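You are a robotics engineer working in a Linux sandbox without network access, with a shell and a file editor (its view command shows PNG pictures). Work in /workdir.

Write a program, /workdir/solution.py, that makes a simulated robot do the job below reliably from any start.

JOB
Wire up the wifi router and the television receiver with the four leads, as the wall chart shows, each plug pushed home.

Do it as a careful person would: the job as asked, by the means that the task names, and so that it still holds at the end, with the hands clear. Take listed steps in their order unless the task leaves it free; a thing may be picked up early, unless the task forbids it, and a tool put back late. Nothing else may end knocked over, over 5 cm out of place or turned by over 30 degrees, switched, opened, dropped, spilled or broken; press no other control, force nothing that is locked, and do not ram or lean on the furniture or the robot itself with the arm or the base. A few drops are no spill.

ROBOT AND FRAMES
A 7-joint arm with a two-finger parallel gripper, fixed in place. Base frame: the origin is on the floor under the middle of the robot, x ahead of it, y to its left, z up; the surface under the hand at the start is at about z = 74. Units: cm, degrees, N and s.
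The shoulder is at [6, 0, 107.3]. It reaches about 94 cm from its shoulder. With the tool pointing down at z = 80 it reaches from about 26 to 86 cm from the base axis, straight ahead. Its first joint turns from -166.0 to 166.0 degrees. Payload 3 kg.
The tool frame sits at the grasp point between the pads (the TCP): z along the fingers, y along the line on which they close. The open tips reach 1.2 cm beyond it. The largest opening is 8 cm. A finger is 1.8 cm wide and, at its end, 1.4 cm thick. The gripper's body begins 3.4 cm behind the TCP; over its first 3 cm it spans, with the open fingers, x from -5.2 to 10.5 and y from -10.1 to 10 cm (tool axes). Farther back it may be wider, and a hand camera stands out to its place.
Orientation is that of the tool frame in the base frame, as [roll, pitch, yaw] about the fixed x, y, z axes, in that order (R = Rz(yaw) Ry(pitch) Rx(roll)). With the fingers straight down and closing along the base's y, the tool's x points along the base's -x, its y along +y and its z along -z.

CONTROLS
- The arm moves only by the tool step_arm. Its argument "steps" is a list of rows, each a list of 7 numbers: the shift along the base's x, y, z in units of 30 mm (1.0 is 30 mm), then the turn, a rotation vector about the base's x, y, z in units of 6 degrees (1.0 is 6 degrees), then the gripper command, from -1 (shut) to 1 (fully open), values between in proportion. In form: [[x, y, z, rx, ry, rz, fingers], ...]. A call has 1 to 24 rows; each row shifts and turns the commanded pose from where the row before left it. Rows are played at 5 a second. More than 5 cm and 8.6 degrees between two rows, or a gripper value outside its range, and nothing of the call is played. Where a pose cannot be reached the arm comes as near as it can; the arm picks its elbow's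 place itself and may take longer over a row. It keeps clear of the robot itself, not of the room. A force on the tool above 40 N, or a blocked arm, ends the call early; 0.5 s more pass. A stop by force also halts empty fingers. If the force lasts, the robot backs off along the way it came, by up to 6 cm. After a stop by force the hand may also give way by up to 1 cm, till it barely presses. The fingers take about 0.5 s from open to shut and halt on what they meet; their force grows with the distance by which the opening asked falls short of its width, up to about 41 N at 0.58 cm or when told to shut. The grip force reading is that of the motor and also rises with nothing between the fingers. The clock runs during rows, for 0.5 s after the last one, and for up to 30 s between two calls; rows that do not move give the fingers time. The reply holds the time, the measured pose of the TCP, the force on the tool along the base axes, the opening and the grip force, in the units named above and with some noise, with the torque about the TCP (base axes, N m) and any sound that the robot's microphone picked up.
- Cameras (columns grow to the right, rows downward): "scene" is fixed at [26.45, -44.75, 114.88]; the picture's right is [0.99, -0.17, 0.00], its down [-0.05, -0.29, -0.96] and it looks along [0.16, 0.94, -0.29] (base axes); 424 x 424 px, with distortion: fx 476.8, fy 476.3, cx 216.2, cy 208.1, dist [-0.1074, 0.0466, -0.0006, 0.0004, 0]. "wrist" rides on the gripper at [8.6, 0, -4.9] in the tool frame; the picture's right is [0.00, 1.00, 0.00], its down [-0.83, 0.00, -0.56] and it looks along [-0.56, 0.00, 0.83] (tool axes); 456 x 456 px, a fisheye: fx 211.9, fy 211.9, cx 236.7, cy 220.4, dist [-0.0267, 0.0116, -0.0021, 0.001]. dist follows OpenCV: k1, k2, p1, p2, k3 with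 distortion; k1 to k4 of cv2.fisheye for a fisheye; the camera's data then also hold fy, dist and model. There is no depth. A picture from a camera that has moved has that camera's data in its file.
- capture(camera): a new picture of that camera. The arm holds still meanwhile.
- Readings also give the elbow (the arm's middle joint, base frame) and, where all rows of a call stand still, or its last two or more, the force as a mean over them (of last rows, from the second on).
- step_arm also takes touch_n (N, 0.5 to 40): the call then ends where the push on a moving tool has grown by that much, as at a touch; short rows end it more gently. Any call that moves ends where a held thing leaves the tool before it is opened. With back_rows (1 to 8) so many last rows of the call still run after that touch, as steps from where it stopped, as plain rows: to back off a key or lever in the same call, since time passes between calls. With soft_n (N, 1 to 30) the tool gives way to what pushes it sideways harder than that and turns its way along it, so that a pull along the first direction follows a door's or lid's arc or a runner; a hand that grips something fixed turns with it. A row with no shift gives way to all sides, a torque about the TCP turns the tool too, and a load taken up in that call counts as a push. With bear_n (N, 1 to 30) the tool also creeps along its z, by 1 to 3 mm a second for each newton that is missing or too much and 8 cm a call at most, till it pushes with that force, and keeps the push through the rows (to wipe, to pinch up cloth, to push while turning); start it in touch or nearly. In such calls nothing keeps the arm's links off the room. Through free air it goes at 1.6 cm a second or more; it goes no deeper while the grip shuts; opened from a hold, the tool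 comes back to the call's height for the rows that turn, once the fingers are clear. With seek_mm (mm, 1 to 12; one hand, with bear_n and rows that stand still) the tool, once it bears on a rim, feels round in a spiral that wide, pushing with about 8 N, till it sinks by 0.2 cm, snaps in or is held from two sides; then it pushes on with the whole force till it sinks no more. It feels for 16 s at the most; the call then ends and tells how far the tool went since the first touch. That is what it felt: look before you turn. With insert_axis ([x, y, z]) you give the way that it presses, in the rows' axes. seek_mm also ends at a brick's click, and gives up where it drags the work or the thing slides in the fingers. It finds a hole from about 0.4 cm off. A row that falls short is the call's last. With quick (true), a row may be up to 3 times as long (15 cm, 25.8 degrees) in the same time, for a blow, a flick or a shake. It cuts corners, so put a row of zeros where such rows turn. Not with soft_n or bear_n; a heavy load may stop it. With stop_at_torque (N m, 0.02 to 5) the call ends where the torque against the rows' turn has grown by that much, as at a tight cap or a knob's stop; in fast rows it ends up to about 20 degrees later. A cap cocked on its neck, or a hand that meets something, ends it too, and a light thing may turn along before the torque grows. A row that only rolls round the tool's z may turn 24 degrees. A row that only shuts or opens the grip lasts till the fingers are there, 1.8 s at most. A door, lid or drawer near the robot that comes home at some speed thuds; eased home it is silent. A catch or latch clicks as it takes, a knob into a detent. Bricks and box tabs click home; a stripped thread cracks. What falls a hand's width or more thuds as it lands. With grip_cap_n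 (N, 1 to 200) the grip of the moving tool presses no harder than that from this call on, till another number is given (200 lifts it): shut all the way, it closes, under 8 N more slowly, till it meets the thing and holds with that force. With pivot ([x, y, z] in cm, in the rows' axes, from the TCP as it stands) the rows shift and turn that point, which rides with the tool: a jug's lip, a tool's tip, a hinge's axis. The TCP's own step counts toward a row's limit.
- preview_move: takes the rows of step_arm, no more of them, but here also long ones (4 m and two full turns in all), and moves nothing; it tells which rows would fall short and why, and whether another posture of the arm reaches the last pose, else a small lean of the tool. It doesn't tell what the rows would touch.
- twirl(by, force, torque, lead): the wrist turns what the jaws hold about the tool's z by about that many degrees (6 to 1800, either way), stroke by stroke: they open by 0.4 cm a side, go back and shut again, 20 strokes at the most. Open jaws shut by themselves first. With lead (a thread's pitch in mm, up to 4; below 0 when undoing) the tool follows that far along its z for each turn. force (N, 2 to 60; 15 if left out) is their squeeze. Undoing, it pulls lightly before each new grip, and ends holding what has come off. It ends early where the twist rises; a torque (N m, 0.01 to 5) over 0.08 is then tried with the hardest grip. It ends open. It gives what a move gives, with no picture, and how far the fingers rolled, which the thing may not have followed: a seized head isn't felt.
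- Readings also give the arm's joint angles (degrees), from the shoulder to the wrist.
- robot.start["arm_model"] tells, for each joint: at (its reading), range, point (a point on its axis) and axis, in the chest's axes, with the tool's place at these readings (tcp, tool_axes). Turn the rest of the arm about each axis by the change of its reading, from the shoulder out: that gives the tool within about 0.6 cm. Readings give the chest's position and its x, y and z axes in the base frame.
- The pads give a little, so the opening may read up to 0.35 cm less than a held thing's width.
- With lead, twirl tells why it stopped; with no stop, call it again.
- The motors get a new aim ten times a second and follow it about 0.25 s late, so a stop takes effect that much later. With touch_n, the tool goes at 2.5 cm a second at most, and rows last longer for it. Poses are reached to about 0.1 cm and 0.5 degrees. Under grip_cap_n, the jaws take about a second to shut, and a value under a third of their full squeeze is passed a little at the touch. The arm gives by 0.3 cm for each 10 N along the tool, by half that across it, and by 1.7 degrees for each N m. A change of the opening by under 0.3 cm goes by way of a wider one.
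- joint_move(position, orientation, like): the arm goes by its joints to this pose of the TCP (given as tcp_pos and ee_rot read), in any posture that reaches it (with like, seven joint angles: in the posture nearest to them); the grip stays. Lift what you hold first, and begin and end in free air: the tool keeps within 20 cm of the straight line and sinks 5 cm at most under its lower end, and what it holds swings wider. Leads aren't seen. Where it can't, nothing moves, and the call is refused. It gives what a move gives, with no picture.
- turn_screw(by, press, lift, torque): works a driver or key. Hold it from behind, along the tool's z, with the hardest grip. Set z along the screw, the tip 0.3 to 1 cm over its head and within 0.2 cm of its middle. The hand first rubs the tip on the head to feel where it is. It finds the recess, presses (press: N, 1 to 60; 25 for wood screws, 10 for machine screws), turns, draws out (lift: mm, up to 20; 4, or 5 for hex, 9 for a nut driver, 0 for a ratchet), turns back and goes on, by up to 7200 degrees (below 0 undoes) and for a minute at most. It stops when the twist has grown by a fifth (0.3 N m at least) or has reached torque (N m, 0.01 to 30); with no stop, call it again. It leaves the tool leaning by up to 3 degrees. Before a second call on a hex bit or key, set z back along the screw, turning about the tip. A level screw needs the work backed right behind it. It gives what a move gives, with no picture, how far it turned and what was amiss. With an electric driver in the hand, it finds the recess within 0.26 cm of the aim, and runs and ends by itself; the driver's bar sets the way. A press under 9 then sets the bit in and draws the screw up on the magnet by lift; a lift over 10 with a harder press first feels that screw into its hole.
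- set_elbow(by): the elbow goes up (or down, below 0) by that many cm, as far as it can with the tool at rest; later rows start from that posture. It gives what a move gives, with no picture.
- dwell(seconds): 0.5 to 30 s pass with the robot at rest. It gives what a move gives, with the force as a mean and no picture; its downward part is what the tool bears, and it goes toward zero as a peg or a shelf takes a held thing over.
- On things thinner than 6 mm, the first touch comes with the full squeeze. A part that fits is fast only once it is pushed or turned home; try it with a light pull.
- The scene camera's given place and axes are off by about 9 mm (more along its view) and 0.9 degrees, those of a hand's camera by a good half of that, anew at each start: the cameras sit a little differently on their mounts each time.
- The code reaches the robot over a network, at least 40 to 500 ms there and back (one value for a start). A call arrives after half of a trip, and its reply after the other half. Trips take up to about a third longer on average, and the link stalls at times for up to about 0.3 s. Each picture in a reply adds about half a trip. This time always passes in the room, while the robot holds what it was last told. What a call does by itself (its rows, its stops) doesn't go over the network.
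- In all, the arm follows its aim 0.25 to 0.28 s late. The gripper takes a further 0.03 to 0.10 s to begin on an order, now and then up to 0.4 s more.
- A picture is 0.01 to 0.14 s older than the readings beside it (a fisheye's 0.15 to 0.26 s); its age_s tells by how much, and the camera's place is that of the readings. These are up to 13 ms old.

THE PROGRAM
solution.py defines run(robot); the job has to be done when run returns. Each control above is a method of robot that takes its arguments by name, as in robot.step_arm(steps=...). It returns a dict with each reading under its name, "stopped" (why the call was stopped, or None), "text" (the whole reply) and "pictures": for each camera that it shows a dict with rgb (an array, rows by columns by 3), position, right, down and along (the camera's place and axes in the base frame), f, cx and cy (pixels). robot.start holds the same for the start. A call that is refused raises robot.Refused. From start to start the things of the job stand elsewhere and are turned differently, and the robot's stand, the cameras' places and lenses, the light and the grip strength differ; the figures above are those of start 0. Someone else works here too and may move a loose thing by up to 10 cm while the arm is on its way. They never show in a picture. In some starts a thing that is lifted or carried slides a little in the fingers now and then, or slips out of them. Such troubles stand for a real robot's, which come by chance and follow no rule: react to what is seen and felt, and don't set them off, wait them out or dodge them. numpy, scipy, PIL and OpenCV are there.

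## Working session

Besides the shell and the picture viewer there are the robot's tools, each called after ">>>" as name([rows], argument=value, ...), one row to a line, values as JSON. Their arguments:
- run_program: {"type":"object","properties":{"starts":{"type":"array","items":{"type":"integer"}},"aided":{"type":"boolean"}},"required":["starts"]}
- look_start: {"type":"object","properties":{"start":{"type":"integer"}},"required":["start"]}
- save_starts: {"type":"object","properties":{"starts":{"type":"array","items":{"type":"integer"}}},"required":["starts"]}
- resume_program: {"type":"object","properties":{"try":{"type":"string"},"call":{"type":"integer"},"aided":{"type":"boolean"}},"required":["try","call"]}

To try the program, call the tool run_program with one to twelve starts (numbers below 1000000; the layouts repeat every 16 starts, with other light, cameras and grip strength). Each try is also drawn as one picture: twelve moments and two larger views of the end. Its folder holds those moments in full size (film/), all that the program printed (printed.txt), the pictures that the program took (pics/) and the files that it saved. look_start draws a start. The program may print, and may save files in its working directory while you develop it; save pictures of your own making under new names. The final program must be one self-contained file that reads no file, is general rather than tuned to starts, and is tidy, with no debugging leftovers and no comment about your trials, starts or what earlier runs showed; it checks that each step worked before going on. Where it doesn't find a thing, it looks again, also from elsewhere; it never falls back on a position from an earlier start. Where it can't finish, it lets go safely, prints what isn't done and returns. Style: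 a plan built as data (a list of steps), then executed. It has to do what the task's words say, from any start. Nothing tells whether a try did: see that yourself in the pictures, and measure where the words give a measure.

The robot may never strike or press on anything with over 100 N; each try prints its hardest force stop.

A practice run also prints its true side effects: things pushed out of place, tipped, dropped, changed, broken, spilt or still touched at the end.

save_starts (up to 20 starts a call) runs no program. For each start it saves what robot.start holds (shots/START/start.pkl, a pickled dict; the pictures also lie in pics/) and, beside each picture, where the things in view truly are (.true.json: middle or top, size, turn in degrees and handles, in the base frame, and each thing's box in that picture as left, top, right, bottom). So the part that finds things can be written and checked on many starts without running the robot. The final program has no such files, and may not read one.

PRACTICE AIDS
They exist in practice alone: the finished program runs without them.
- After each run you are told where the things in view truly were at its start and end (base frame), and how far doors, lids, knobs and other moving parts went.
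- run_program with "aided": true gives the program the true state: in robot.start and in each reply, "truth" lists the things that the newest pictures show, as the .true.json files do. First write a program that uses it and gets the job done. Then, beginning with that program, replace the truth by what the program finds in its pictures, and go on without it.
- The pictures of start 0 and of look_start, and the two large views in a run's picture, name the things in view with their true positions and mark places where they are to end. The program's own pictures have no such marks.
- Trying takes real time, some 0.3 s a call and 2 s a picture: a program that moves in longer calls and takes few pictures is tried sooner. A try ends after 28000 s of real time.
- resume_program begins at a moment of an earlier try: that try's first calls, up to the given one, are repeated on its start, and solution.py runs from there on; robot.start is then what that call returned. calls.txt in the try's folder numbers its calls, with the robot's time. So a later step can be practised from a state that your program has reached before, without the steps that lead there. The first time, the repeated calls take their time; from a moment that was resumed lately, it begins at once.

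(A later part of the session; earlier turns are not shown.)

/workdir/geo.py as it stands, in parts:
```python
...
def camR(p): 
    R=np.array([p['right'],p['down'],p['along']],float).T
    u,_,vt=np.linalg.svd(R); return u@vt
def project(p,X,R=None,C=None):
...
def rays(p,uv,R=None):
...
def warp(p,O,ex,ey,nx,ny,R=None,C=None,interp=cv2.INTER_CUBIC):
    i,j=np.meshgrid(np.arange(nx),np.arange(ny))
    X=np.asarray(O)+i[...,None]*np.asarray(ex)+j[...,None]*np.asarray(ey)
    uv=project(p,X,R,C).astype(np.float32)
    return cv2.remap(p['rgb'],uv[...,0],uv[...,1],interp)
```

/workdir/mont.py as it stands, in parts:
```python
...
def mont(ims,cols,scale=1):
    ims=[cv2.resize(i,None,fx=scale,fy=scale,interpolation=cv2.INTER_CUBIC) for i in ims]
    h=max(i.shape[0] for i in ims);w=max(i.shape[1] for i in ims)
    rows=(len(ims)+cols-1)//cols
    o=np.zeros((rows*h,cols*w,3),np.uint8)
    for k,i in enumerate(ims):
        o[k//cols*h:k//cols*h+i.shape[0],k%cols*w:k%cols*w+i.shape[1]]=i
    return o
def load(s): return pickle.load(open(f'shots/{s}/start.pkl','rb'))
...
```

>>> run_program(starts=[0], aided=true)

```text
start 0: the program ran to its end; ended at 25 s after 31 calls; force stops 0; side effects: none; picture: runs/003_start0/film.png
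truly, at the start (base frame, cm): yellow lead middle [37.5, 17.7, 74.2]; yellow plug middle [33.2, 35.0, 74.7], turned -33.0 degrees; yellow plug middle [55.0, 20.9, 74.7], turned -33.0 degrees; blue lead middle [12.2, 48.8, 74.3]; blue plug middle [11.0, 66.6, 74.7], turned -43.0 degrees; blue plug middle [30.0, 48.8, 74.7], turned -43.0 degrees; red lead middle [17.0, 49.5, 74.3]; red plug middle [16.4, 59.7, 74.6], turned -29.0 degrees; red plug middle [26.0, 54.4, 74.6], turned -29.0 degrees; black lead middle [36.8, 22.7, 74.3]; black plug middle [42.7, 31.0, 74.6], turned -68.0 degrees; black plug middle [46.8, 20.8, 74.6], turned -68.0 degrees
truly, at the end (base frame, cm): yellow lead middle [37.5, 17.7, 74.2]; yellow plug middle [33.2, 35.0, 74.7], turned -33.0 degrees; yellow plug middle [55.0, 20.9, 74.7], turned -33.0 degrees; blue lead middle [12.2, 48.8, 74.3]; blue plug middle [11.0, 66.6, 74.7], turned -43.0 degrees; blue plug middle [30.0, 48.8, 74.7], turned -43.0 degrees; red lead middle [17.0, 49.5, 74.3]; red plug middle [16.4, 59.7, 74.6], turned -29.0 degrees; red plug middle [26.0, 54.4, 74.6], turned -29.0 degrees; black lead middle [36.8, 22.7, 74.3]; black plug middle [42.7, 31.0, 74.6], turned -68.0 degrees; black plug middle [46.8, 20.8, 74.6], turned -68.0 degrees
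go [ 32.19  37.49 102.  ] [32.16, 37.48, 102.09] [-180.0, -0.1, -134.8] None [] 2.0 1.02
time_s: 2.0
tcp_pos: [32.16, 37.48, 102.09]
ee_rot: [-180.0, -0.1, -134.8]
force: [0.2, 0.7, 0.2]
ft_torque: [-0.01, 0.0, -0.01]
finger_gap: 7.99
gripper_force: 0.0
joint angles: [54.3, -11.8, 0.7, 139.8, 0.2, 52.1, 9.8]
elbow: [6.46, 1.45, 140.05]
joints allow a turn about the tool's z of: [110.0, -220.0]
chest position: [-0.0, -0.01, 107.28]
chest axes: [[1.0, 0.0, 0.0], [0.0, 1.0, 0.0], [0.0, 0.0, 1.0]]
dict_keys(['stopped', 'text', 'time_s', 'tcp_pos', 'ee_rot', 'force', 'ft_torque', 'finger_gap', 'gripper_force', 'joint angles', 'elbow', "joints allow a turn about the tool's z of", 'chest position', 'chest axes', 'truth', 'pictures'])
taken
dict_keys(['stopped', 'text', 'taken', 'truth', 'pictures'])
go [18.04 54.46 94.  ] [18.15, 54.83, 93.69] [-179.9, 0.0, -135.2] None [] 4.1 0.99
go [22.29 58.7  84.  ] [22.33, 58.6, 84.12] [-180.0, 0.0, -135.1] None [] 5.6 0.73
go [24.41 60.82 81.  ] [24.37, 60.65, 81.08] [180.0, 14.8, -135.0] None [] 6.9 0.77
go [29.36 51.63 84.  ] [29.16, 51.46, 83.91] [179.9, 10.3, -109.7] None [] 8.4 0.84
go [35.72 49.51 81.  ] [36.04, 49.51, 80.99] [179.8, 14.8, -135.2] None [] 9.9 1.07
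go [44.21 41.02 81.  ] [44.08, 41.17, 80.91] [-179.7, 15.1, -134.8] None [] 11.4 0.73
go [46.33 34.66 84.  ] [45.99, 34.47, 84.21] [179.7, 10.4, -160.4] None [] 12.9 0.96
go [56.94 28.29 81.  ] [57.45, 28.36, 81.27] [-179.7, 14.7, -134.5] None [] 14.5 0.73
go [54.81 26.17 84.  ] [54.7, 26.05, 84.0] [-179.8, 0.1, -135.1] None [] 15.8 0.65
go [49.16 23.34 94.  ] [49.01, 23.62, 93.79] [179.9, 0.1, -135.2] None [] 17.3 0.9
go [43.5  34.66 88.  ] [43.31, 34.84, 88.02] [-179.8, -20.2, -135.3] None [] 18.8 0.73
go [29.36 48.8  88.  ] [29.42, 48.58, 87.51] [-179.9, -20.1, -135.0] None [] 20.7 1.04
go [35.01 40.31 92.  ] [34.94, 40.35, 92.57] [179.6, 25.2, -134.8] None [] 22.8 1.32
go [ 32.19  37.49 102.  ] [32.19, 37.36, 101.91] [-179.8, 0.0, -134.8] None [] 24.7 0.89
```

```bash
cd /workdir; ls runs/003_start0 runs/003_start0/pics | head -60; cat runs/003_start0/calls.txt | head; cat runs/003_start0/pics/003*.json; python3 -c "
from geo import *; from mont import *
L=pickle.load(open('runs/003_start0/log.pkl','rb'))
ims=[list(r['pictures'].values())[0]['rgb'][:,:,::-1].copy() for r in L]
cv2.imwrite('v/a.png',mont([ims[i] for i in [0,2,3,5,6,8,9,11,14]],3,1.25))
"
```

```text
runs/003_start0:
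calls.txt
film
film.png
log.pkl
pics
printed.txt
solution.py

runs/003_start0/pics:
000_scene.json
000_scene.png
000_wrist.json
000_wrist.png
002_wrist.json
002_wrist.png
004_wrist.json
004_wrist.png
007_wrist.json
007_wrist.png
009_wrist.json
009_wrist.png
011_wrist.json
011_wrist.png
013_wrist.json
013_wrist.png
016_wrist.json
016_wrist.png
018_wrist.json
018_wrist.png
020_wrist.json
020_wrist.png
022_wrist.json
022_wrist.png
025_wrist.json
025_wrist.png
027_wrist.json
027_wrist.png
029_wrist.json
029_wrist.png
032_wrist.json
032_wrist.png
034_wrist.json
034_wrist.png
035_scene.json
035_scene.png
1 2.0 s step_arm
2 2.1 s capture
3 4.1 s step_arm
4 4.2 s capture
5 5.6 s step_arm
6 5.7 s capture
7 6.9 s step_arm
8 7.0 s capture
9 8.4 s step_arm
10 8.5 s capturecat: 'runs/003_start0/pics/003*.json': No such file or directory
```

View /workdir/v/a.png

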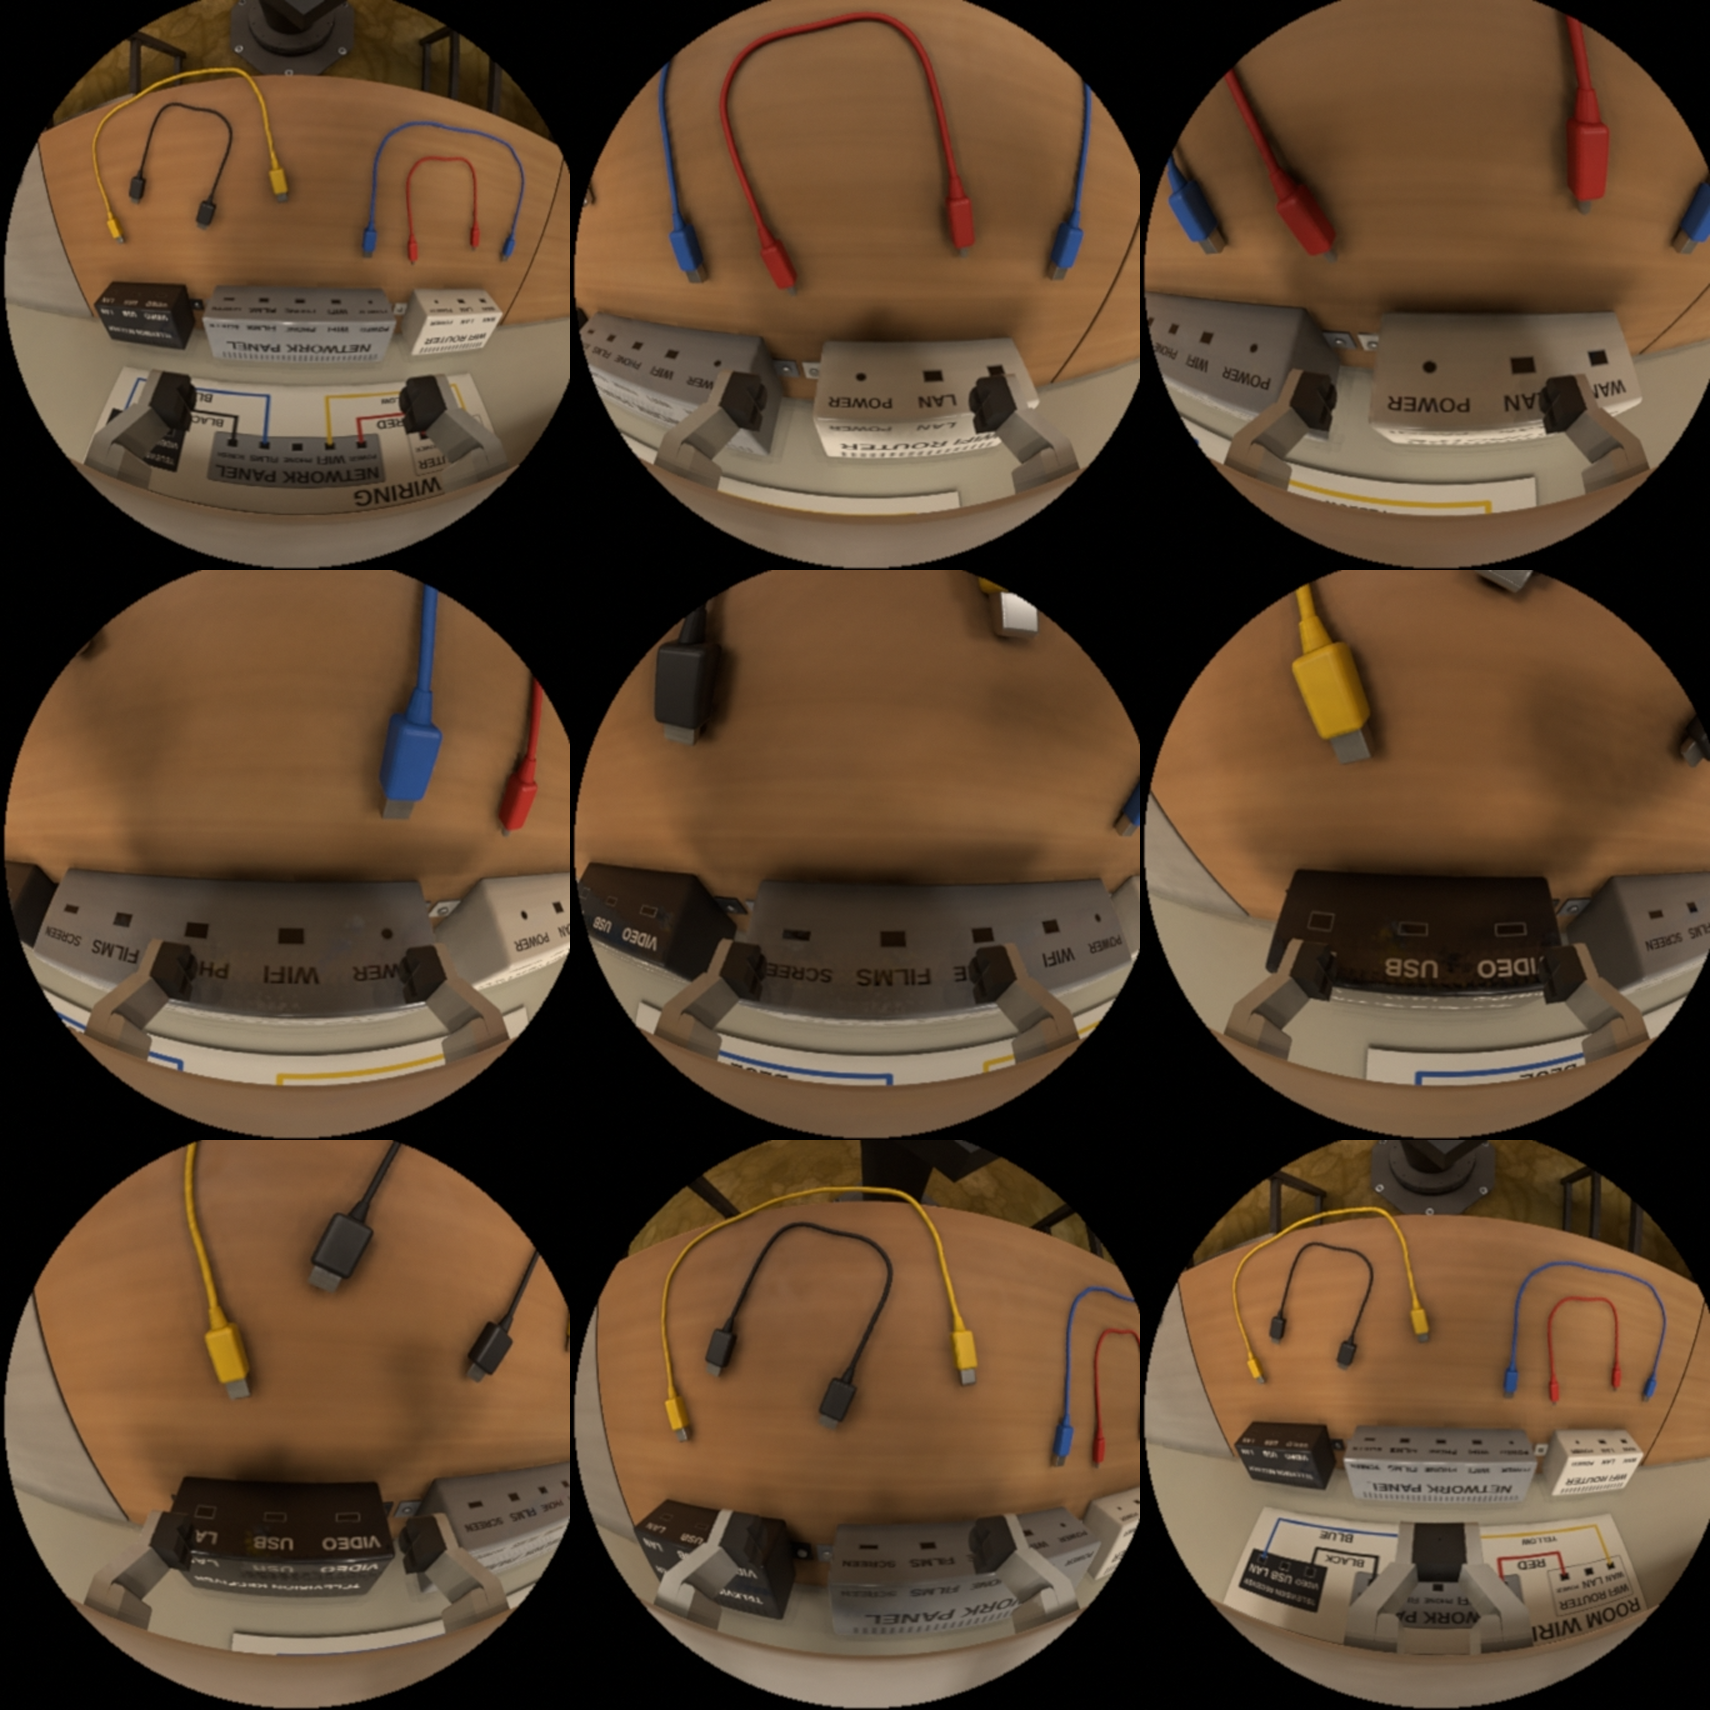

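```bash
cd /workdir; python3 -c "
from geo import *; import re
L=pickle.load(open('runs/003_start0/log.pkl','rb'))
T=[l for l in open('runs/003_start0/printed.txt') if l.startswith('go')]
for r,l in zip(L[:15],T):
    a=re.findall(r'\[([^\]]*)\]',l); p=np.array(eval(a[1])); R=Rot.from_euler('xyz',eval(a[2]),degrees=True).as_matrix()
    c=r['pictures']['wrist']
    print(np.round((c['position']-p)@R,2), np.round(Rot.from_matrix(R.T@camR(c)).as_euler('xyz',degrees=True),2),c['age_s'])
print(L[3]['truth'])
"
```

```text
[ 8.59 -0.05 -4.87] [-3.420e+01 -3.000e-02  9.012e+01] 0.189
[ 8.61 -0.06 -4.93] [-3.420e+01  2.000e-02  9.002e+01] 0.201
[ 8.61 -0.09 -4.89] [-3.421e+01  3.000e-02  9.011e+01] 0.195
[ 8.61 -0.06 -4.9 ] [-3.416e+01  1.000e-02  8.998e+01] 0.2
[ 8.57 -0.02 -4.91] [-3.416e+01 -2.000e-02  9.013e+01] 0.204
[ 8.57 -0.07 -4.9 ] [-3.424e+01 -1.000e-02  9.004e+01] 0.208
[ 8.56 -0.06 -4.91] [-3.424e+01 -3.000e-02  9.012e+01] 0.212
[ 8.54 -0.05 -4.93] [-3.417e+01 -3.000e-02  9.005e+01] 0.216
[ 8.61 -0.08 -4.91] [-3.420e+01 -5.000e-02  9.018e+01] 0.187
[ 8.6  -0.03 -4.89] [-3.419e+01 -1.000e-02  9.008e+01] 0.191
[ 8.56 -0.08 -4.96] [-3.416e+01  3.000e-02  9.002e+01] 0.195
[ 8.57 -0.02 -4.9 ] [-3.423e+01  5.000e-02  8.997e+01] 0.2
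[ 8.59 -0.04 -4.93] [-3.417e+01  4.000e-02  8.994e+01] 0.192
[ 8.58 -0.08 -4.88] [-3.42e+01  2.00e-02  9.00e+01] 0.194
[ 8.58 -0.07 -4.93] [-3.414e+01 -2.000e-02  9.001e+01] 0.2
[{'name': 'yellow lead', 'centre': [37.5, 17.7, 74.2], 'corners': [[26.6, 22.1, 74.2], [45.8, 9.9, 74.2], [53.6, 18.8, 74.7], [31.8, 32.9, 74.7]], 'top_z': 74.7}, {'name': 'yellow plug', 'centre': [33.2, 35.0, 74.7], 'size': [1.6, 1.5, 5.4], 'yaw': -33.0, 'tilt': 90, 'foot_top_z': [74.0, 75.5]}, {'name': 'yellow plug', 'centre': [55.0, 20.9, 74.7], 'size': [1.6, 1.5, 5.4], 'yaw': -33.0, 'tilt': 90, 'foot_top_z': [74.0, 75.5]}, {'name': 'blue lead', 'centre': [12.2, 48.8, 74.3], 'corners': [[2.8, 55.1, 74.2], [19.0, 39.5, 74.2], [28.3, 47.0, 74.7], [9.3, 64.8, 74.7]], 'top_z': 74.7}, {'name': 'blue plug', 'centre': [11.0, 66.6, 74.7], 'size': [1.6, 1.5, 5.4], 'yaw': -43.0, 'tilt': 90, 'foot_top_z': [74.0, 75.5]}, {'name': 'blue plug', 'centre': [30.0, 48.8, 74.7], 'size': [1.6, 1.5, 5.4], 'yaw': -43.0, 'tilt': 90, 'foot_top_z': [74.0, 75.5]}, {'name': 'red lead', 'centre': [17.0, 49.5, 74.3], 'corners': [[11.7, 49.0, 74.2], [18.9, 44.8, 74.2], [24.9, 52.4, 74.6], [15.2, 57.7, 74.6]], 'top_z': 74.6}, {'name': 'red plug', 'centre': [16.4, 59.7, 74.6], 'size': [1.3, 1.3, 5.0], 'yaw': -29.0, 'tilt': 90, 'foot_top_z': [74.0, 75.3]}, {'name': 'red plug', 'centre': [26.0, 54.4, 74.6], 'size': [1.3, 1.3, 5.0], 'yaw': -29.0, 'tilt': 90, 'foot_top_z': [74.0, 75.3]}, {'name': 'black lead', 'centre': [36.8, 22.7, 74.3], 'corners': [[35.5, 17.4, 74.2], [44.6, 19.9, 74.6], [40.6, 30.2, 74.6], [32.4, 25.7, 74.2]], 'top_z': 74.6}, {'name': 'black plug', 'centre': [42.7, 31.0, 74.6], 'size': [2.1, 1.3, 5.0], 'yaw': -68.0, 'tilt': 90, 'foot_top_z': [74.0, 75.3]}, {'name': 'black plug', 'centre': [46.8, 20.8, 74.6],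 'size': [2.1, 1.3, 5.0], 'yaw': -68.0, 'tilt': 90, 'foot_top_z': [74.0, 75.3]}]
```

```bash
cd /workdir; cat > ba0.py <<'E'
from geo import *; from mont import *
from scipy.optimize import least_squares
import itertools,sys
L=pickle.load(open(sys.argv[1],'rb'))
P=[r['pictures']['wrist'] for r in L if 'wrist' in r['pictures']][:14]
u=np.array([1,-1,0])/2**.5; n=np.array([1,1,0])/2**.5; z=np.array([0,0,1.]); O=np.array([43.5,48.8,74])
planes=[(O-35*u+9*z,u/15,-z/15,1050,150),(O-35*u+7*z+10*n,u/15,-n/15,1050,170),(O-35*u+11*n+28*z,u/12,-z/12,840,300),(O-40*u+.7*z,u/12,-n/12,960,330)]
sift=cv2.SIFT_create(contrastThreshold=0.01)
obs=[]
for pl in planes:
    F=[]
    for p in P:
        im=cv2.cvtColor(warp(p,*pl),cv2.COLOR_RGB2GRAY)
        i,j=np.meshgrid(np.arange(pl[3]),np.arange(pl[4])); uv=project(p,pl[0]+i[...,None]*pl[1]+j[...,None]*pl[2])
        ok=(np.hypot(uv[...,0]-236,uv[...,1]-220)<205)&(uv[...,1]<365)&~((uv[...,1]>290)&(abs(uv[...,0]-236)>70))
        k,d=sift.detectAndCompute(im,ok.astype(np.uint8)*255)
        F.append((np.array([q.pt for q in k]).reshape(-1,2),d))
    for a,b in itertools.combinations(range(len(P)),2):
        if len(F[a][0])<2 or len(F[b][0])<2: continue
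        for m,m2 in cv2.BFMatcher().knnMatch(F[a][1],F[b][1],k=2):
            pa,pb=F[a][0][m.queryIdx],F[b][0][m.trainIdx]
            if m.distance<.65*m2.distance and np.linalg.norm(pa-pb)<30:
                f=lambda q:pl[0]+q[0]*pl[1]+q[1]*pl[2]
                obs.append((a,b,*project(P[a],f(pa)),*project(P[b],f(pb))))
obs=np.array(obs); print(len(obs))
A,B=obs[:,0].astype(int),obs[:,1].astype(int)
Rs=np.array([camR(p) for p in P]); Cs=np.array([p['position'] for p in P])
ra=rays(P[0],obs[:,2:4],np.eye(3)); rb=rays(P[0],obs[:,4:6],np.eye(3))
def cams(x): return Rs@Rot.from_rotvec(x[3:6]).as_matrix(), Cs+Rs@x[:3]
def res(x):
    R,C=cams(x); a=np.einsum('nij,nj->ni',R[A],ra); b=np.einsum('nij,nj->ni',R[B],rb); t=C[B]-C[A]
    e=np.einsum('ni,ni->n',np.cross(a,b),t)
    return 212*e/np.sqrt((np.cross(t,a)**2).sum(1)+(np.cross(t,b)**2).sum(1))
s=least_squares(res,np.zeros(6),loss='cauchy',f_scale=.3)
print(s.x[:3],np.degrees(s.x[3:]),np.median(abs(res(np.zeros(6)))),np.median(abs(s.fun)))
print(np.sqrt(np.diag(np.linalg.inv(s.jac.T@s.jac)))*.3)
R,C=cams(s.x)
pickle.dump((P,R,C),open('cal0.pkl','wb'))
ims=[warp(P[i],*planes[0],R[i],C[i])[:,:,::-1] for i in [1,2,3,4,5,6,7,8,9,13]]
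cv2.imwrite('v/a.png',mont(ims,1))
E
python3 ba0.py runs/003_start0/log.pkl
```

```text
653
[-0.30041762 -0.4420296   1.16314172] [ 0.17125308 -0.09070371 -0.8893047 ] 1.3053972871031114 0.3699032696591192
[0.03159855 0.02790247 0.02077569 0.00072404 0.00058477 0.00043192]
```

View /workdir/v/a.png

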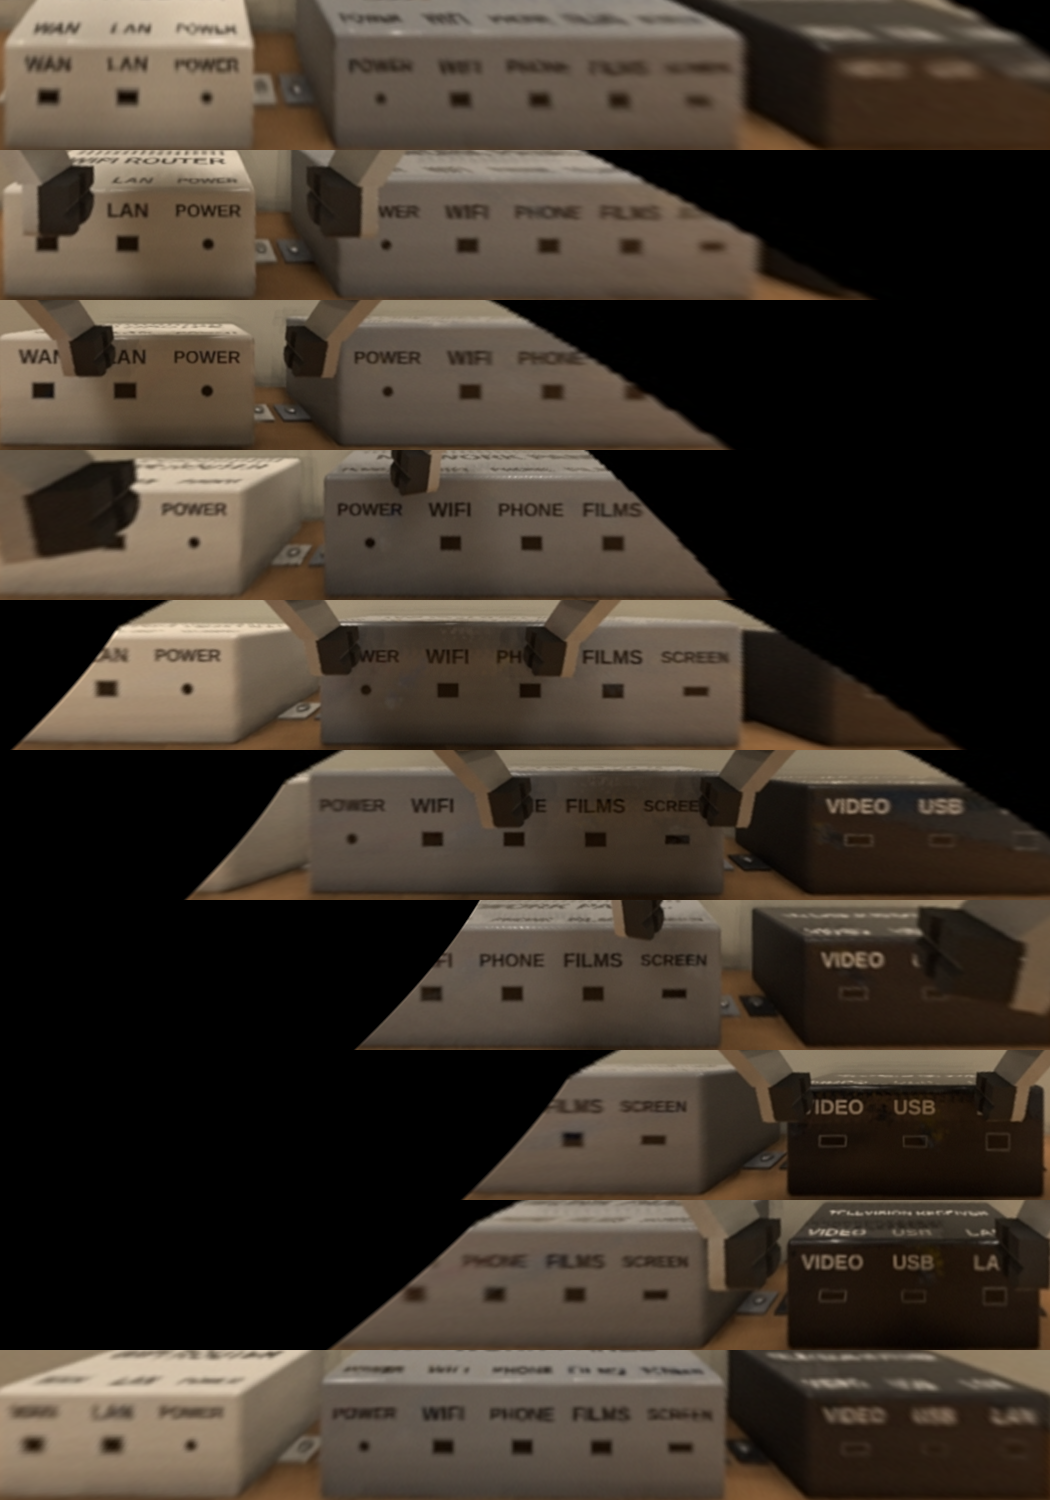

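```bash
cd /workdir; cat > ba1.py <<'E'
from geo import *; from mont import *
from scipy.optimize import least_squares
from scipy import ndimage as ni
P,R,C=pickle.load(open('cal0.pkl','rb'))
u=np.array([1,-1,0])/2**.5; n=np.array([1,1,0])/2**.5; z=np.array([0,0,1.]); O=np.array([43.5,48.8,74])
pl=(O-35*u+9*z,u/15,-z/15)
rows=[1,2,3,4,5,6,7,8,9,13]
man={0:{0:(48,96),1:(127,97),2:(206,97),3:(380,98),4:(460,99),5:(539,100),6:(619,100)},
1:{1:(127,243),2:(208,244),3:(385,245),4:(467,245),5:(548,246),6:(630,246)},
2:{0:(43,390),1:(125,390),2:(207,391),3:(388,391),4:(470,391),5:(552,392)},
3:{2:(194,542),3:(370,543),4:(450,543),5:(531,543),6:(613,543)},
4:{1:(106,688),2:(187,689),3:(366,690),4:(447,690),5:(530,690),6:(612,691),7:(695,691)},
5:{3:(351,839),4:(432,839),5:(513,839),6:(595,839),7:(677,839),8:(858,840),9:(940,840)},
6:{4:(432,994),5:(512,994),6:(593,994),7:(674,993),8:(853,993)},
7:{6:(572,1139),7:(653,1140),8:(832,1141),9:(915,1141),10:(997,1141)},
8:{5:(494,1294),6:(574,1294),7:(655,1295),8:(832,1296),9:(913,1296),10:(994,1297)},
9:{0:(33,1444),1:(111,1445),2:(190,1445),3:(364,1446),4:(443,1446),5:(522,1447),6:(601,1447),7:(680,1447)}}
size={0:(1.4,1),1:(1.4,1),2:(.6,.6),3:(.6,.6),4:(1.4,1),5:(1.4,1),6:(1.4,1),7:(1.6,.6),8:(1.7,.7),9:(1.5,.7),10:(1.5,1.1)}
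obs=[]; tiles=[]
for k,d in man.items():
    i=rows[k]
    for j,(a,b) in d.items():
        X=pl[0]+a*pl[1]+(b-150*k)*pl[2]
        for it in range(2):
            im=warp(P[i],X-1.5*u+1.2*z,u/30,-z/30,91,73,R[i],C[i]); g=im.astype(np.float32).mean(2)
            # symmetric centre by correlating with the flipped patch
            h=g-ni.gaussian_filter(g,12); h=np.hypot(ni.gaussian_filter(g,2,order=(0,1)),ni.gaussian_filter(g,2,order=(1,0)))
            t=h[8:-8,8:-8][::-1,::-1].copy(); c=cv2.matchTemplate(h,t,cv2.TM_CCOEFF_NORMED); y,x=np.unravel_index(c[1:-1,1:-1].argmax(),(15,15)); y+=1;x+=1
            dx=x+.5*(c[y,x-1]-c[y,x+1])/(c[y,x-1]-2*c[y,x]+c[y,x+1])-8; dy=y+.5*(c[y-1,x]-c[y+1,x])/(c[y-1,x]-2*c[y,x]+c[y+1,x])-8
            X=X+dx/60*u-dy/60*z
        tiles.append(np.clip(im[:,:,::-1]*(130/g.mean()),0,255).astype(np.uint8))
        obs.append((i,j,*project(P[i],X,R[i],C[i])))
cv2.imwrite('v/a.png',mont(tiles,11,1.4))
obs=np.array(obs); I,J=obs[:,0].astype(int),obs[:,1].astype(int)
Rs=np.array([camR(p) for p in P]); Cs=np.array([p['position'] for p in P])
X0=np.array([O+a*u+3*z+n for a in [-32,-27,-21.5,-10,-5,.5,6,11,21,26,31]])
for free in [0,1,3]:
    def res(x):
        Rr,Cc=Rs@Rot.from_rotvec(x[3:6]).as_matrix(), Cs+Rs@x[:3]; X=X0+x[6:39].reshape(11,3)
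        p=dict(P[0]); e=np.zeros(3); e[:free]=x[39:]; p['f']+=e[0];p['fy']+=e[0];p['cx']+=e[1];p['cy']+=e[2]
        Y=np.einsum('ni,nij->nj',X[J]-Cc[I],Rr[I])
        return (project(p,Y,np.eye(3),np.zeros(3))-obs[:,2:]).ravel()
    s=least_squares(res,np.zeros(39+free),loss='soft_l1',f_scale=.3)
    print(s.x[:3].round(3),np.degrees(s.x[3:6]).round(2),s.x[39:],np.sqrt(np.mean(s.fun**2)))
    X=X0+s.x[6:39].reshape(11,3)
    if free==0:
        print(np.c_[(X-O)@u,(X-O)@n,X[:,2]].round(3)); print(np.linalg.norm(np.diff(X,axis=0),axis=1).round(3))
        for i in rows: print(i,s.fun.reshape(-1,2)[I==i].round(2).tolist())
        x=s.x; pickle.dump((P,Rs@Rot.from_rotvec(x[3:6]).as_matrix(), Cs+Rs@x[:3],X),open('cal1.pkl','wb'))
E
python3 ba1.py
```

```text
[-0.176 -0.486  1.241] [ 0.25 -0.1  -1.02] [] 0.34414719501351615
[[-31.593  -0.88   77.224]
 [-26.442  -0.975  77.3  ]
 [-21.376  -1.013  77.308]
 [-10.327  -1.104  77.359]
 [ -5.318  -1.14   77.364]
 [ -0.315  -1.165  77.374]
 [  4.683  -1.192  77.393]
 [  9.676  -1.182  77.391]
 [ 20.71   -1.182  77.372]
 [ 25.706  -1.217  77.361]
 [ 30.64   -1.383  77.429]]
[ 5.152  5.067 11.049  5.01   5.002  4.999  4.993 11.035  4.996  4.937]
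1 [[0.23, -0.16], [-0.12, -0.09], [-0.34, -0.22], [-0.32, -0.25], [-0.28, -0.22], [-0.34, -0.23], [-0.45, -0.13]]
2 [[0.74, -0.18], [0.72, -0.17], [0.59, 0.02], [0.44, 0.04], [0.23, 0.04], [0.12, 0.17]]
3 [[-0.2, 0.02], [-0.2, 0.49], [-0.11, 0.42], [-0.05, 0.65], [-0.16, 0.52], [-0.3, 0.41]]
4 [[0.01, 0.16], [-0.09, 0.01], [-0.01, -0.08], [0.18, -0.15], [0.29, -0.04]]
5 [[-0.31, -0.48], [-0.47, -0.5], [-0.25, -0.11], [-0.08, -0.12], [-0.08, 0.08], [-0.0, 0.31], [0.24, 0.42]]
6 [[0.1, -0.37], [-0.03, -0.4], [0.02, -0.49], [-0.19, -0.29], [-0.26, -0.4], [-0.13, -0.36], [-0.02, -0.53]]
7 [[0.08, 0.29], [0.03, 0.04], [0.12, -0.02], [0.17, -0.12], [0.2, -0.42]]
8 [[1.05, -0.36], [1.0, -0.24], [0.28, 0.13], [0.37, -0.01], [0.32, 0.13]]
9 [[-0.15, 0.33], [-0.11, 0.4], [-0.17, 0.48], [-1.01, 0.73], [-1.06, 0.39], [-0.7, -0.21]]
13 [[0.15, 0.08], [0.28, 0.18], [0.26, 0.13], [0.41, 0.23], [0.33, 0.18], [0.14, 0.13], [-0.12, 0.18], [-0.25, 0.26]]
[-0.172 -0.481  1.279] [ 0.27 -0.1  -1.02] [-0.33475301] 0.34247679279717075
[-0.213 -0.437  1.252] [ 0.2  -1.35 -0.94] [-0.36041109 -4.48969628  0.37788458] 0.33928377787925684
```

View /workdir/v/a.png

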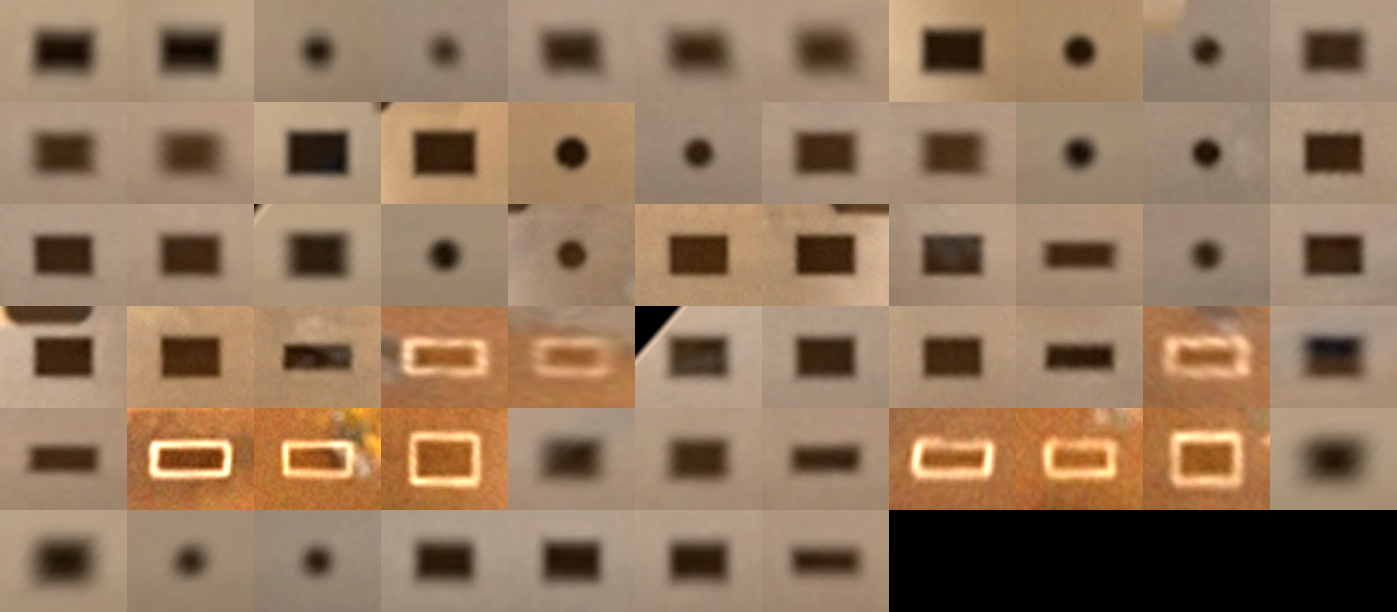

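```bash
cd /workdir; cat > pl0.py <<'E'
from geo import *; from mont import *
P,R,C,X=pickle.load(open('cal1.pkl','rb'))
pl={'y':((55.0,20.9),-33,75.5,[8,9,10]),'b':((30,48.8),-43,75.5,[4,5,12]),'r':((16.4,59.7),-29,75.3,[1,2,3]),'k':((42.7,31.0),-68,75.3,[6,7,11])}
ims=[]
for k,(c,yaw,zt,vs) in pl.items():
    a=np.radians(yaw+90); d=np.array([np.cos(a),np.sin(a),0]); l=np.array([-d[1],d[0],0])
    for i in vs:
        s=55
        im=warp(P[i],np.array([*c,zt])-5*d+2*l,d/s,-l/s,9*s,4*s,R[i],C[i])[:,:,::-1].copy()
        im=np.clip(im*1.5,0,255).astype(np.uint8)
        for x in range(10): cv2.line(im,(x*s,0),(x*s,25),(0,255,0),1); cv2.putText(im,str(x-5),(x*s,35),0,.4,(255,255,255))
        for y in range(5): cv2.line(im,(0,y*s),(25,y*s),(0,255,0),1)
        cv2.drawMarker(im,(5*s,2*s),(0,255,0))
        q=C[i]-np.array([*c,zt]); cv2.putText(im,str(np.round([q@d,q@l,q[2]],1)),(40,210),0,.5,(255,255,255))
        ims.append(im)
cv2.imwrite('v/a.png',mont(ims,3))
E
python3 pl0.py
```

```text
(no output)
```

View /workdir/v/a.png

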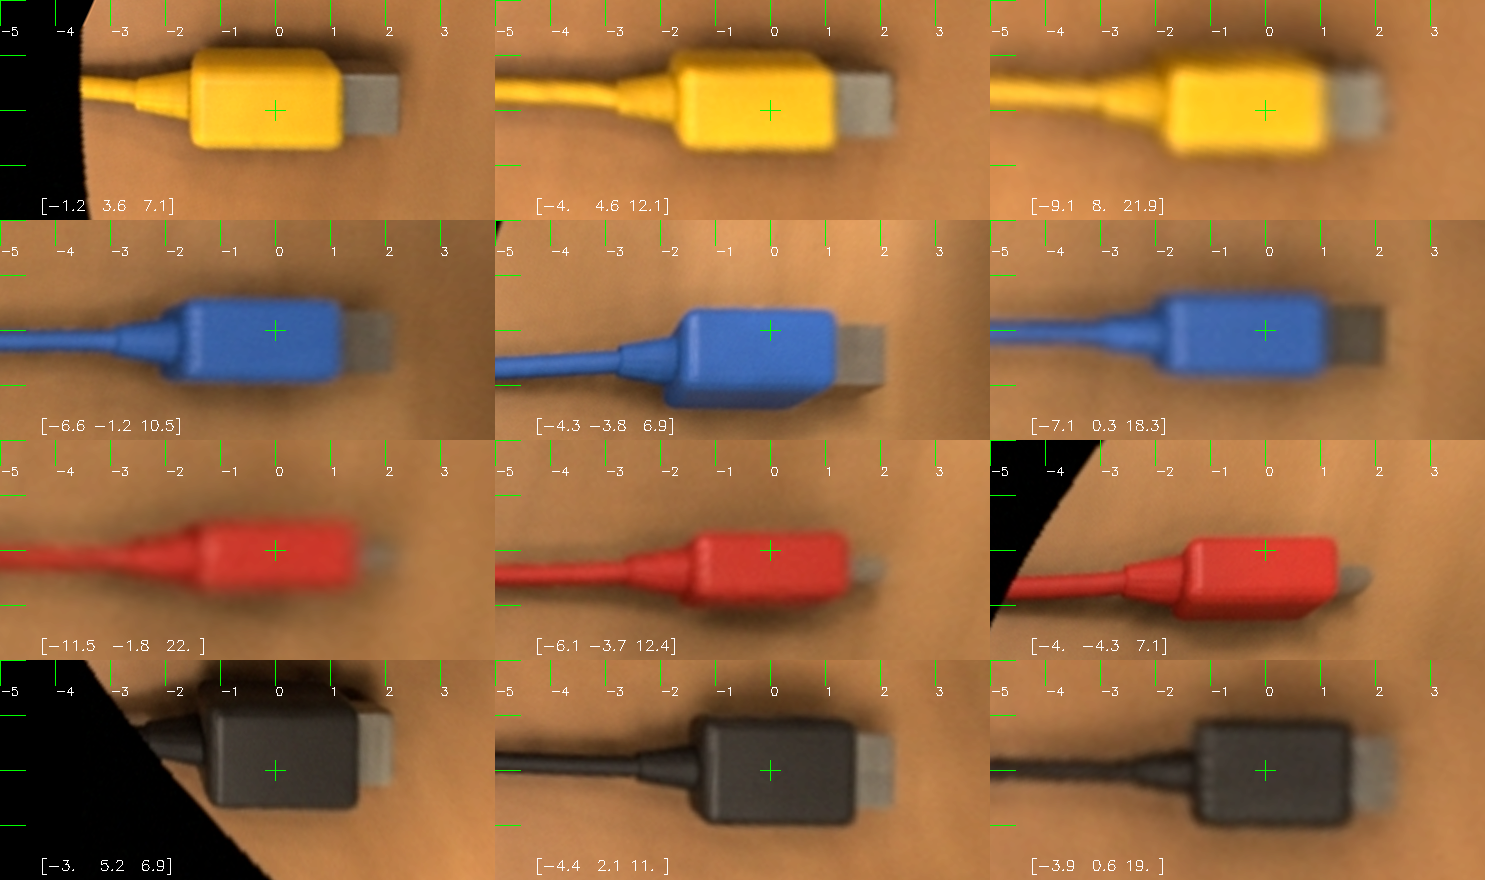

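```bash
cd /workdir; cat > lib0.py <<'E'
import numpy as np, pickle, time
from scipy.spatial.transform import Rotation as Rot
LOG=[]
def pose(r): return np.array(r['tcp_pos'],float), Rot.from_euler('xyz',r['ee_rot'],degrees=True).as_matrix()
def tool(head,lean=0):
    R0=np.diag([-1.,1,-1])
    return Rot.from_euler('z',head,degrees=True).as_matrix()@Rot.from_euler('y',-lean,degrees=True).as_matrix()@R0
u=np.array([1,-1,0])/2**.5; n=np.array([1,1,0])/2**.5; z=np.array([0,0,1.]); O=np.array([43.5,48.8,74])
P=lambda a,b,c:O+a*u+b*n+c*z
def loc(p): return np.round([(p-O)@u,(p-O)@n,p[2]-74],2)
class H:
    def __init__(s,robot): s.robot=robot; s.r=robot.start; s.g=1 if s.r['finger_gap']>7 else -1
    def rows(s,rows,tag='',**k):
        t=time.time(); r=s.r=s.robot.step_arm(steps=rows,**k); f=np.array(r['force'])
        extra=[l for l in r['text'].split('\n') if not l.startswith(('time_s','tcp_pos','ee_rot','force:','ft_torque','finger_gap','gripper_force','joint','elbow','chest'))]
        print(tag,'t',r['time_s'],loc(np.array(r['tcp_pos'])),r['ee_rot'],'F',np.round([f@u,f@n,f[2]],1),'gap',r['finger_gap'],r['gripper_force'],r['stopped'] or '',extra or '',round(time.time()-t,1))
        return r
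    def go(s,p,R,still=0,v=3.5,**k):
        p0,R0=pose(s.r); d=np.array(p)-p0; w=Rot.from_matrix(R@R0.T).as_rotvec(degrees=True)
        m=int(max(1,np.ceil(np.linalg.norm(d)/v),np.ceil(np.linalg.norm(w)/7)))
        return s.rows([[*(d/m/3),*(w/m/6),s.g]]*m+[[0]*6+[s.g]]*still,f'go{loc(np.array(p))}',**k)
    def by(s,d,m=1,still=0,**k): return s.rows([[*(np.array(d)/m/3),0,0,0,s.g]]*m+[[0]*6+[s.g]]*still,'by',**k)
    def still(s,m=2,**k): return s.rows([[0]*6+[s.g]]*m,'still',**k)
    def snap(s,c='wrist'):
        r=s.robot.capture(camera=c); r['state']={k:v for k,v in s.r.items() if k!='pictures'}; LOG.append(r); pickle.dump(LOG,open('log.pkl','wb')); return r
E
cat lib0.py > solution.py; cat >> solution.py <<'E'
def run(robot):
    h=H(robot)
    h.go(P(0,-8,10),tool(45)); h.still(1); h.still(1); h.still(3)
    h.go(P(0,-8,10),tool(45)); h.still(1)
    h.go(P(0,-8,10),tool(45)); h.still(1)
    h.g=-1
    h.go(P(0,-8,2.5),tool(45),still=3); h.snap()
    h.by(-2*z,8,touch_n=3); h.still(3); h.still(3); h.by(.1*z,1,3); h.by(.1*z,1,3); h.by(.1*z,1,3)
    h.by(6*z,2)
    h.g=-.2
    c=np.array([26.0,54.4,74]); R=tool(61,10)
    h.go(c+7*z,R,3); h.snap()
    h.go(c+1.5*z,R,3); h.go(c+1.5*z,R,3); h.snap()
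    h.g=-1; h.still(1); h.still(2); h.snap()
    h.go(c+5*z,R,3); h.snap()
    R=tool(45,10)
    port=P(-10.33,-1.1,3.36); p=port+.85*z-n*3.2
    h.go(p,R,3); h.go(p,R,3); h.snap(); h.snap('scene')
    for i in range(20):
        r=h.by(.12*n,1,3)
        if np.array(r['force'])@n<-20: break
        if i%5==4: h.snap()
    h.snap(); h.snap('scene')
E
```

```text
(no output)
```

>>> run_program(starts=[0], aided=true)

```text
start 0: the program ran to its end; ended at 48 s after 46 calls; force stops 0; side effects: net red lead b is still touched; picture: runs/004_start0/film.png
truly, at the start (base frame, cm): yellow lead middle [37.5, 17.7, 74.2]; yellow plug middle [33.2, 35.0, 74.7], turned -33.0 degrees; yellow plug middle [55.0, 20.9, 74.7], turned -33.0 degrees; blue lead middle [12.2, 48.8, 74.3]; blue plug middle [11.0, 66.6, 74.7], turned -43.0 degrees; blue plug middle [30.0, 48.8, 74.7], turned -43.0 degrees; red lead middle [17.0, 49.5, 74.3]; red plug middle [16.4, 59.7, 74.6], turned -29.0 degrees; red plug middle [26.0, 54.4, 74.6], turned -29.0 degrees; black lead middle [36.8, 22.7, 74.3]; black plug middle [42.7, 31.0, 74.6], turned -68.0 degrees; black plug middle [46.8, 20.8, 74.6], turned -68.0 degrees
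truly, at the end (base frame, cm): yellow lead middle [37.5, 17.7, 74.2]; yellow plug middle [33.2, 35.0, 74.7], turned -33.0 degrees; yellow plug middle [55.0, 20.9, 74.7], turned -33.0 degrees; blue lead middle [12.2, 48.8, 74.3]; blue plug middle [11.0, 66.6, 74.7], turned -43.0 degrees; blue plug middle [30.0, 48.8, 74.7], turned -43.0 degrees; red lead middle [22.0, 49.3, 75.2]; red plug middle [16.9, 59.8, 74.6], turned -7.0 degrees; red plug middle [33.5, 53.5, 77.3], turned -45.0 degrees; black lead middle [36.8, 22.7, 74.3]; black plug middle [42.7, 31.0, 74.6], turned -68.0 degrees; black plug middle [46.8, 20.8, 74.6], turned -68.0 degrees
ap 3.2 0.0  ['mean force: [-0.04, 0.19, 0.01]'] 1.3
go[-16.33  -8.41   1.5 ] t 23.8 [-16.35  -8.44   1.44] [179.9, 9.9, -118.6] F [-0.3  0.6  0. ] gap 3.2 0.0  ['mean force: [-0.11, -0.18, -0.11]'] 0.8
go[-16.33  -8.41   1.5 ] t 25.2 [-16.31  -8.37   1.55] [-179.7, 10.1, -119.0] F [-0.2 -0.4  0.1] gap 3.2 0.0  ['mean force: [-0.22, 0.28, 0.04]'] 0.7
still t 26.3 [-16.31  -8.37   1.55] [-179.7, 10.1, -119.0] F [ 0.1 -0.3  0. ] gap 1.21 40.3  ['mean force: [-0.21, 0.08, 0.19]'] 1.3
still t 27.3 [-16.31  -8.37   1.55] [-179.7, 10.1, -119.0] F [ 0.1  0.1 -0.7] gap 1.21 41.1  ['mean force: [-0.04, 0.21, -0.39]'] 1.2
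go[-16.33  -8.41   5.  ] t 28.8 [-16.24  -8.53   5.22] [179.9, 9.9, -119.1] F [-0.5 -0.2 -0.3] gap 1.21 41.7  ['mean force: [-0.11, -0.14, 0.12]'] 2.5
go[-10.33  -4.3    4.21] t 30.7 [-10.31  -4.13   4.33] [179.8, 10.1, -134.9] F [0.2 0.1 0.4] gap 1.21 40.7  ['mean force: [0.0, -0.15, -0.17]'] 2.5
go[-10.33  -4.3    4.21] t 32.1 [-10.37  -4.26   4.24] [179.8, 10.1, -134.9] F [-0.5 -0.4 -0.3] gap 1.21 41.5  ['mean force: [0.16, 0.02, -0.29]'] 1.6
by t 33.7 [-10.34  -4.25   4.12] [179.8, 10.1, -134.9] F [ 0.5  1.5 -0.9] gap 1.2 41.1  ['mean force: [0.02, 0.07, -0.06]'] 1.3
by t 35.1 [-10.32  -4.13   4.12] [179.8, 10.1, -134.9] F [-0.1  0.8  0.6] gap 1.2 41.2  ['mean force: [0.0, 0.07, -0.13]'] 1.9
by t 36.5 [-10.31  -3.97   4.11] [179.8, 10.1, -134.9] F [ 0.6  0.5 -1. ] gap 1.2 41.3  ['mean force: [-0.12, 0.05, -0.35]'] 1.6
by t 37.9 [-10.35  -3.87   4.11] [179.8, 10.1, -134.9] F [ 0.5 -0.2  0. ] gap 1.2 41.4  ['mean force: [-0.05, 0.02, -0.42]'] 1.9
by t 39.3 [-10.28  -3.82   4.11] [179.8, 10.1, -134.9] F [-0.5 -0.4 -0.3] gap 1.2 41.1  ['mean force: [0.42, -0.13, -0.2]'] 2.0
by t 40.8 [-10.34  -3.75   4.18] [179.8, 10.0, -134.9] F [ 0.6 -3.7  0.5] gap 1.2 40.8  ['mean force: [-2.76, -2.73, 0.88]'] 1.8
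by t 42.2 [-10.4   -3.74   4.18] [-179.7, 10.1, -134.9] F [ 0.9 -6.7  1.3] gap 1.2 41.0  ['mean force: [-4.1, -5.48, 1.68]'] 1.8
by t 43.6 [-10.39  -3.73   4.18] [-179.7, 10.0, -134.8] F [ 0.2 -8.8  2. ] gap 1.2 41.3  ['mean force: [-6.03, -5.95, 1.92]'] 1.5
by t 45.0 [-10.39  -3.72   4.15] [-179.7, 10.0, -134.8] F [ -0.  -12.4   4.4] gap 1.2 40.5  ['mean force: [-9.51, -9.53, 4.55]'] 2.0
by t 46.4 [-10.41  -3.72   4.14] [-179.6, 10.0, -134.8] F [  1.3 -15.7   5.5] gap 1.2 41.2  ['mean force: [-10.26, -12.49, 5.67]'] 1.6
by t 47.9 [-10.42  -3.71   4.14] [-179.5, 9.7, -134.8] F [  3.1 -22.5   6.2] gap 1.2 40.8  ['mean force: [-13.53, -16.54, 5.52]'] 1.6
```

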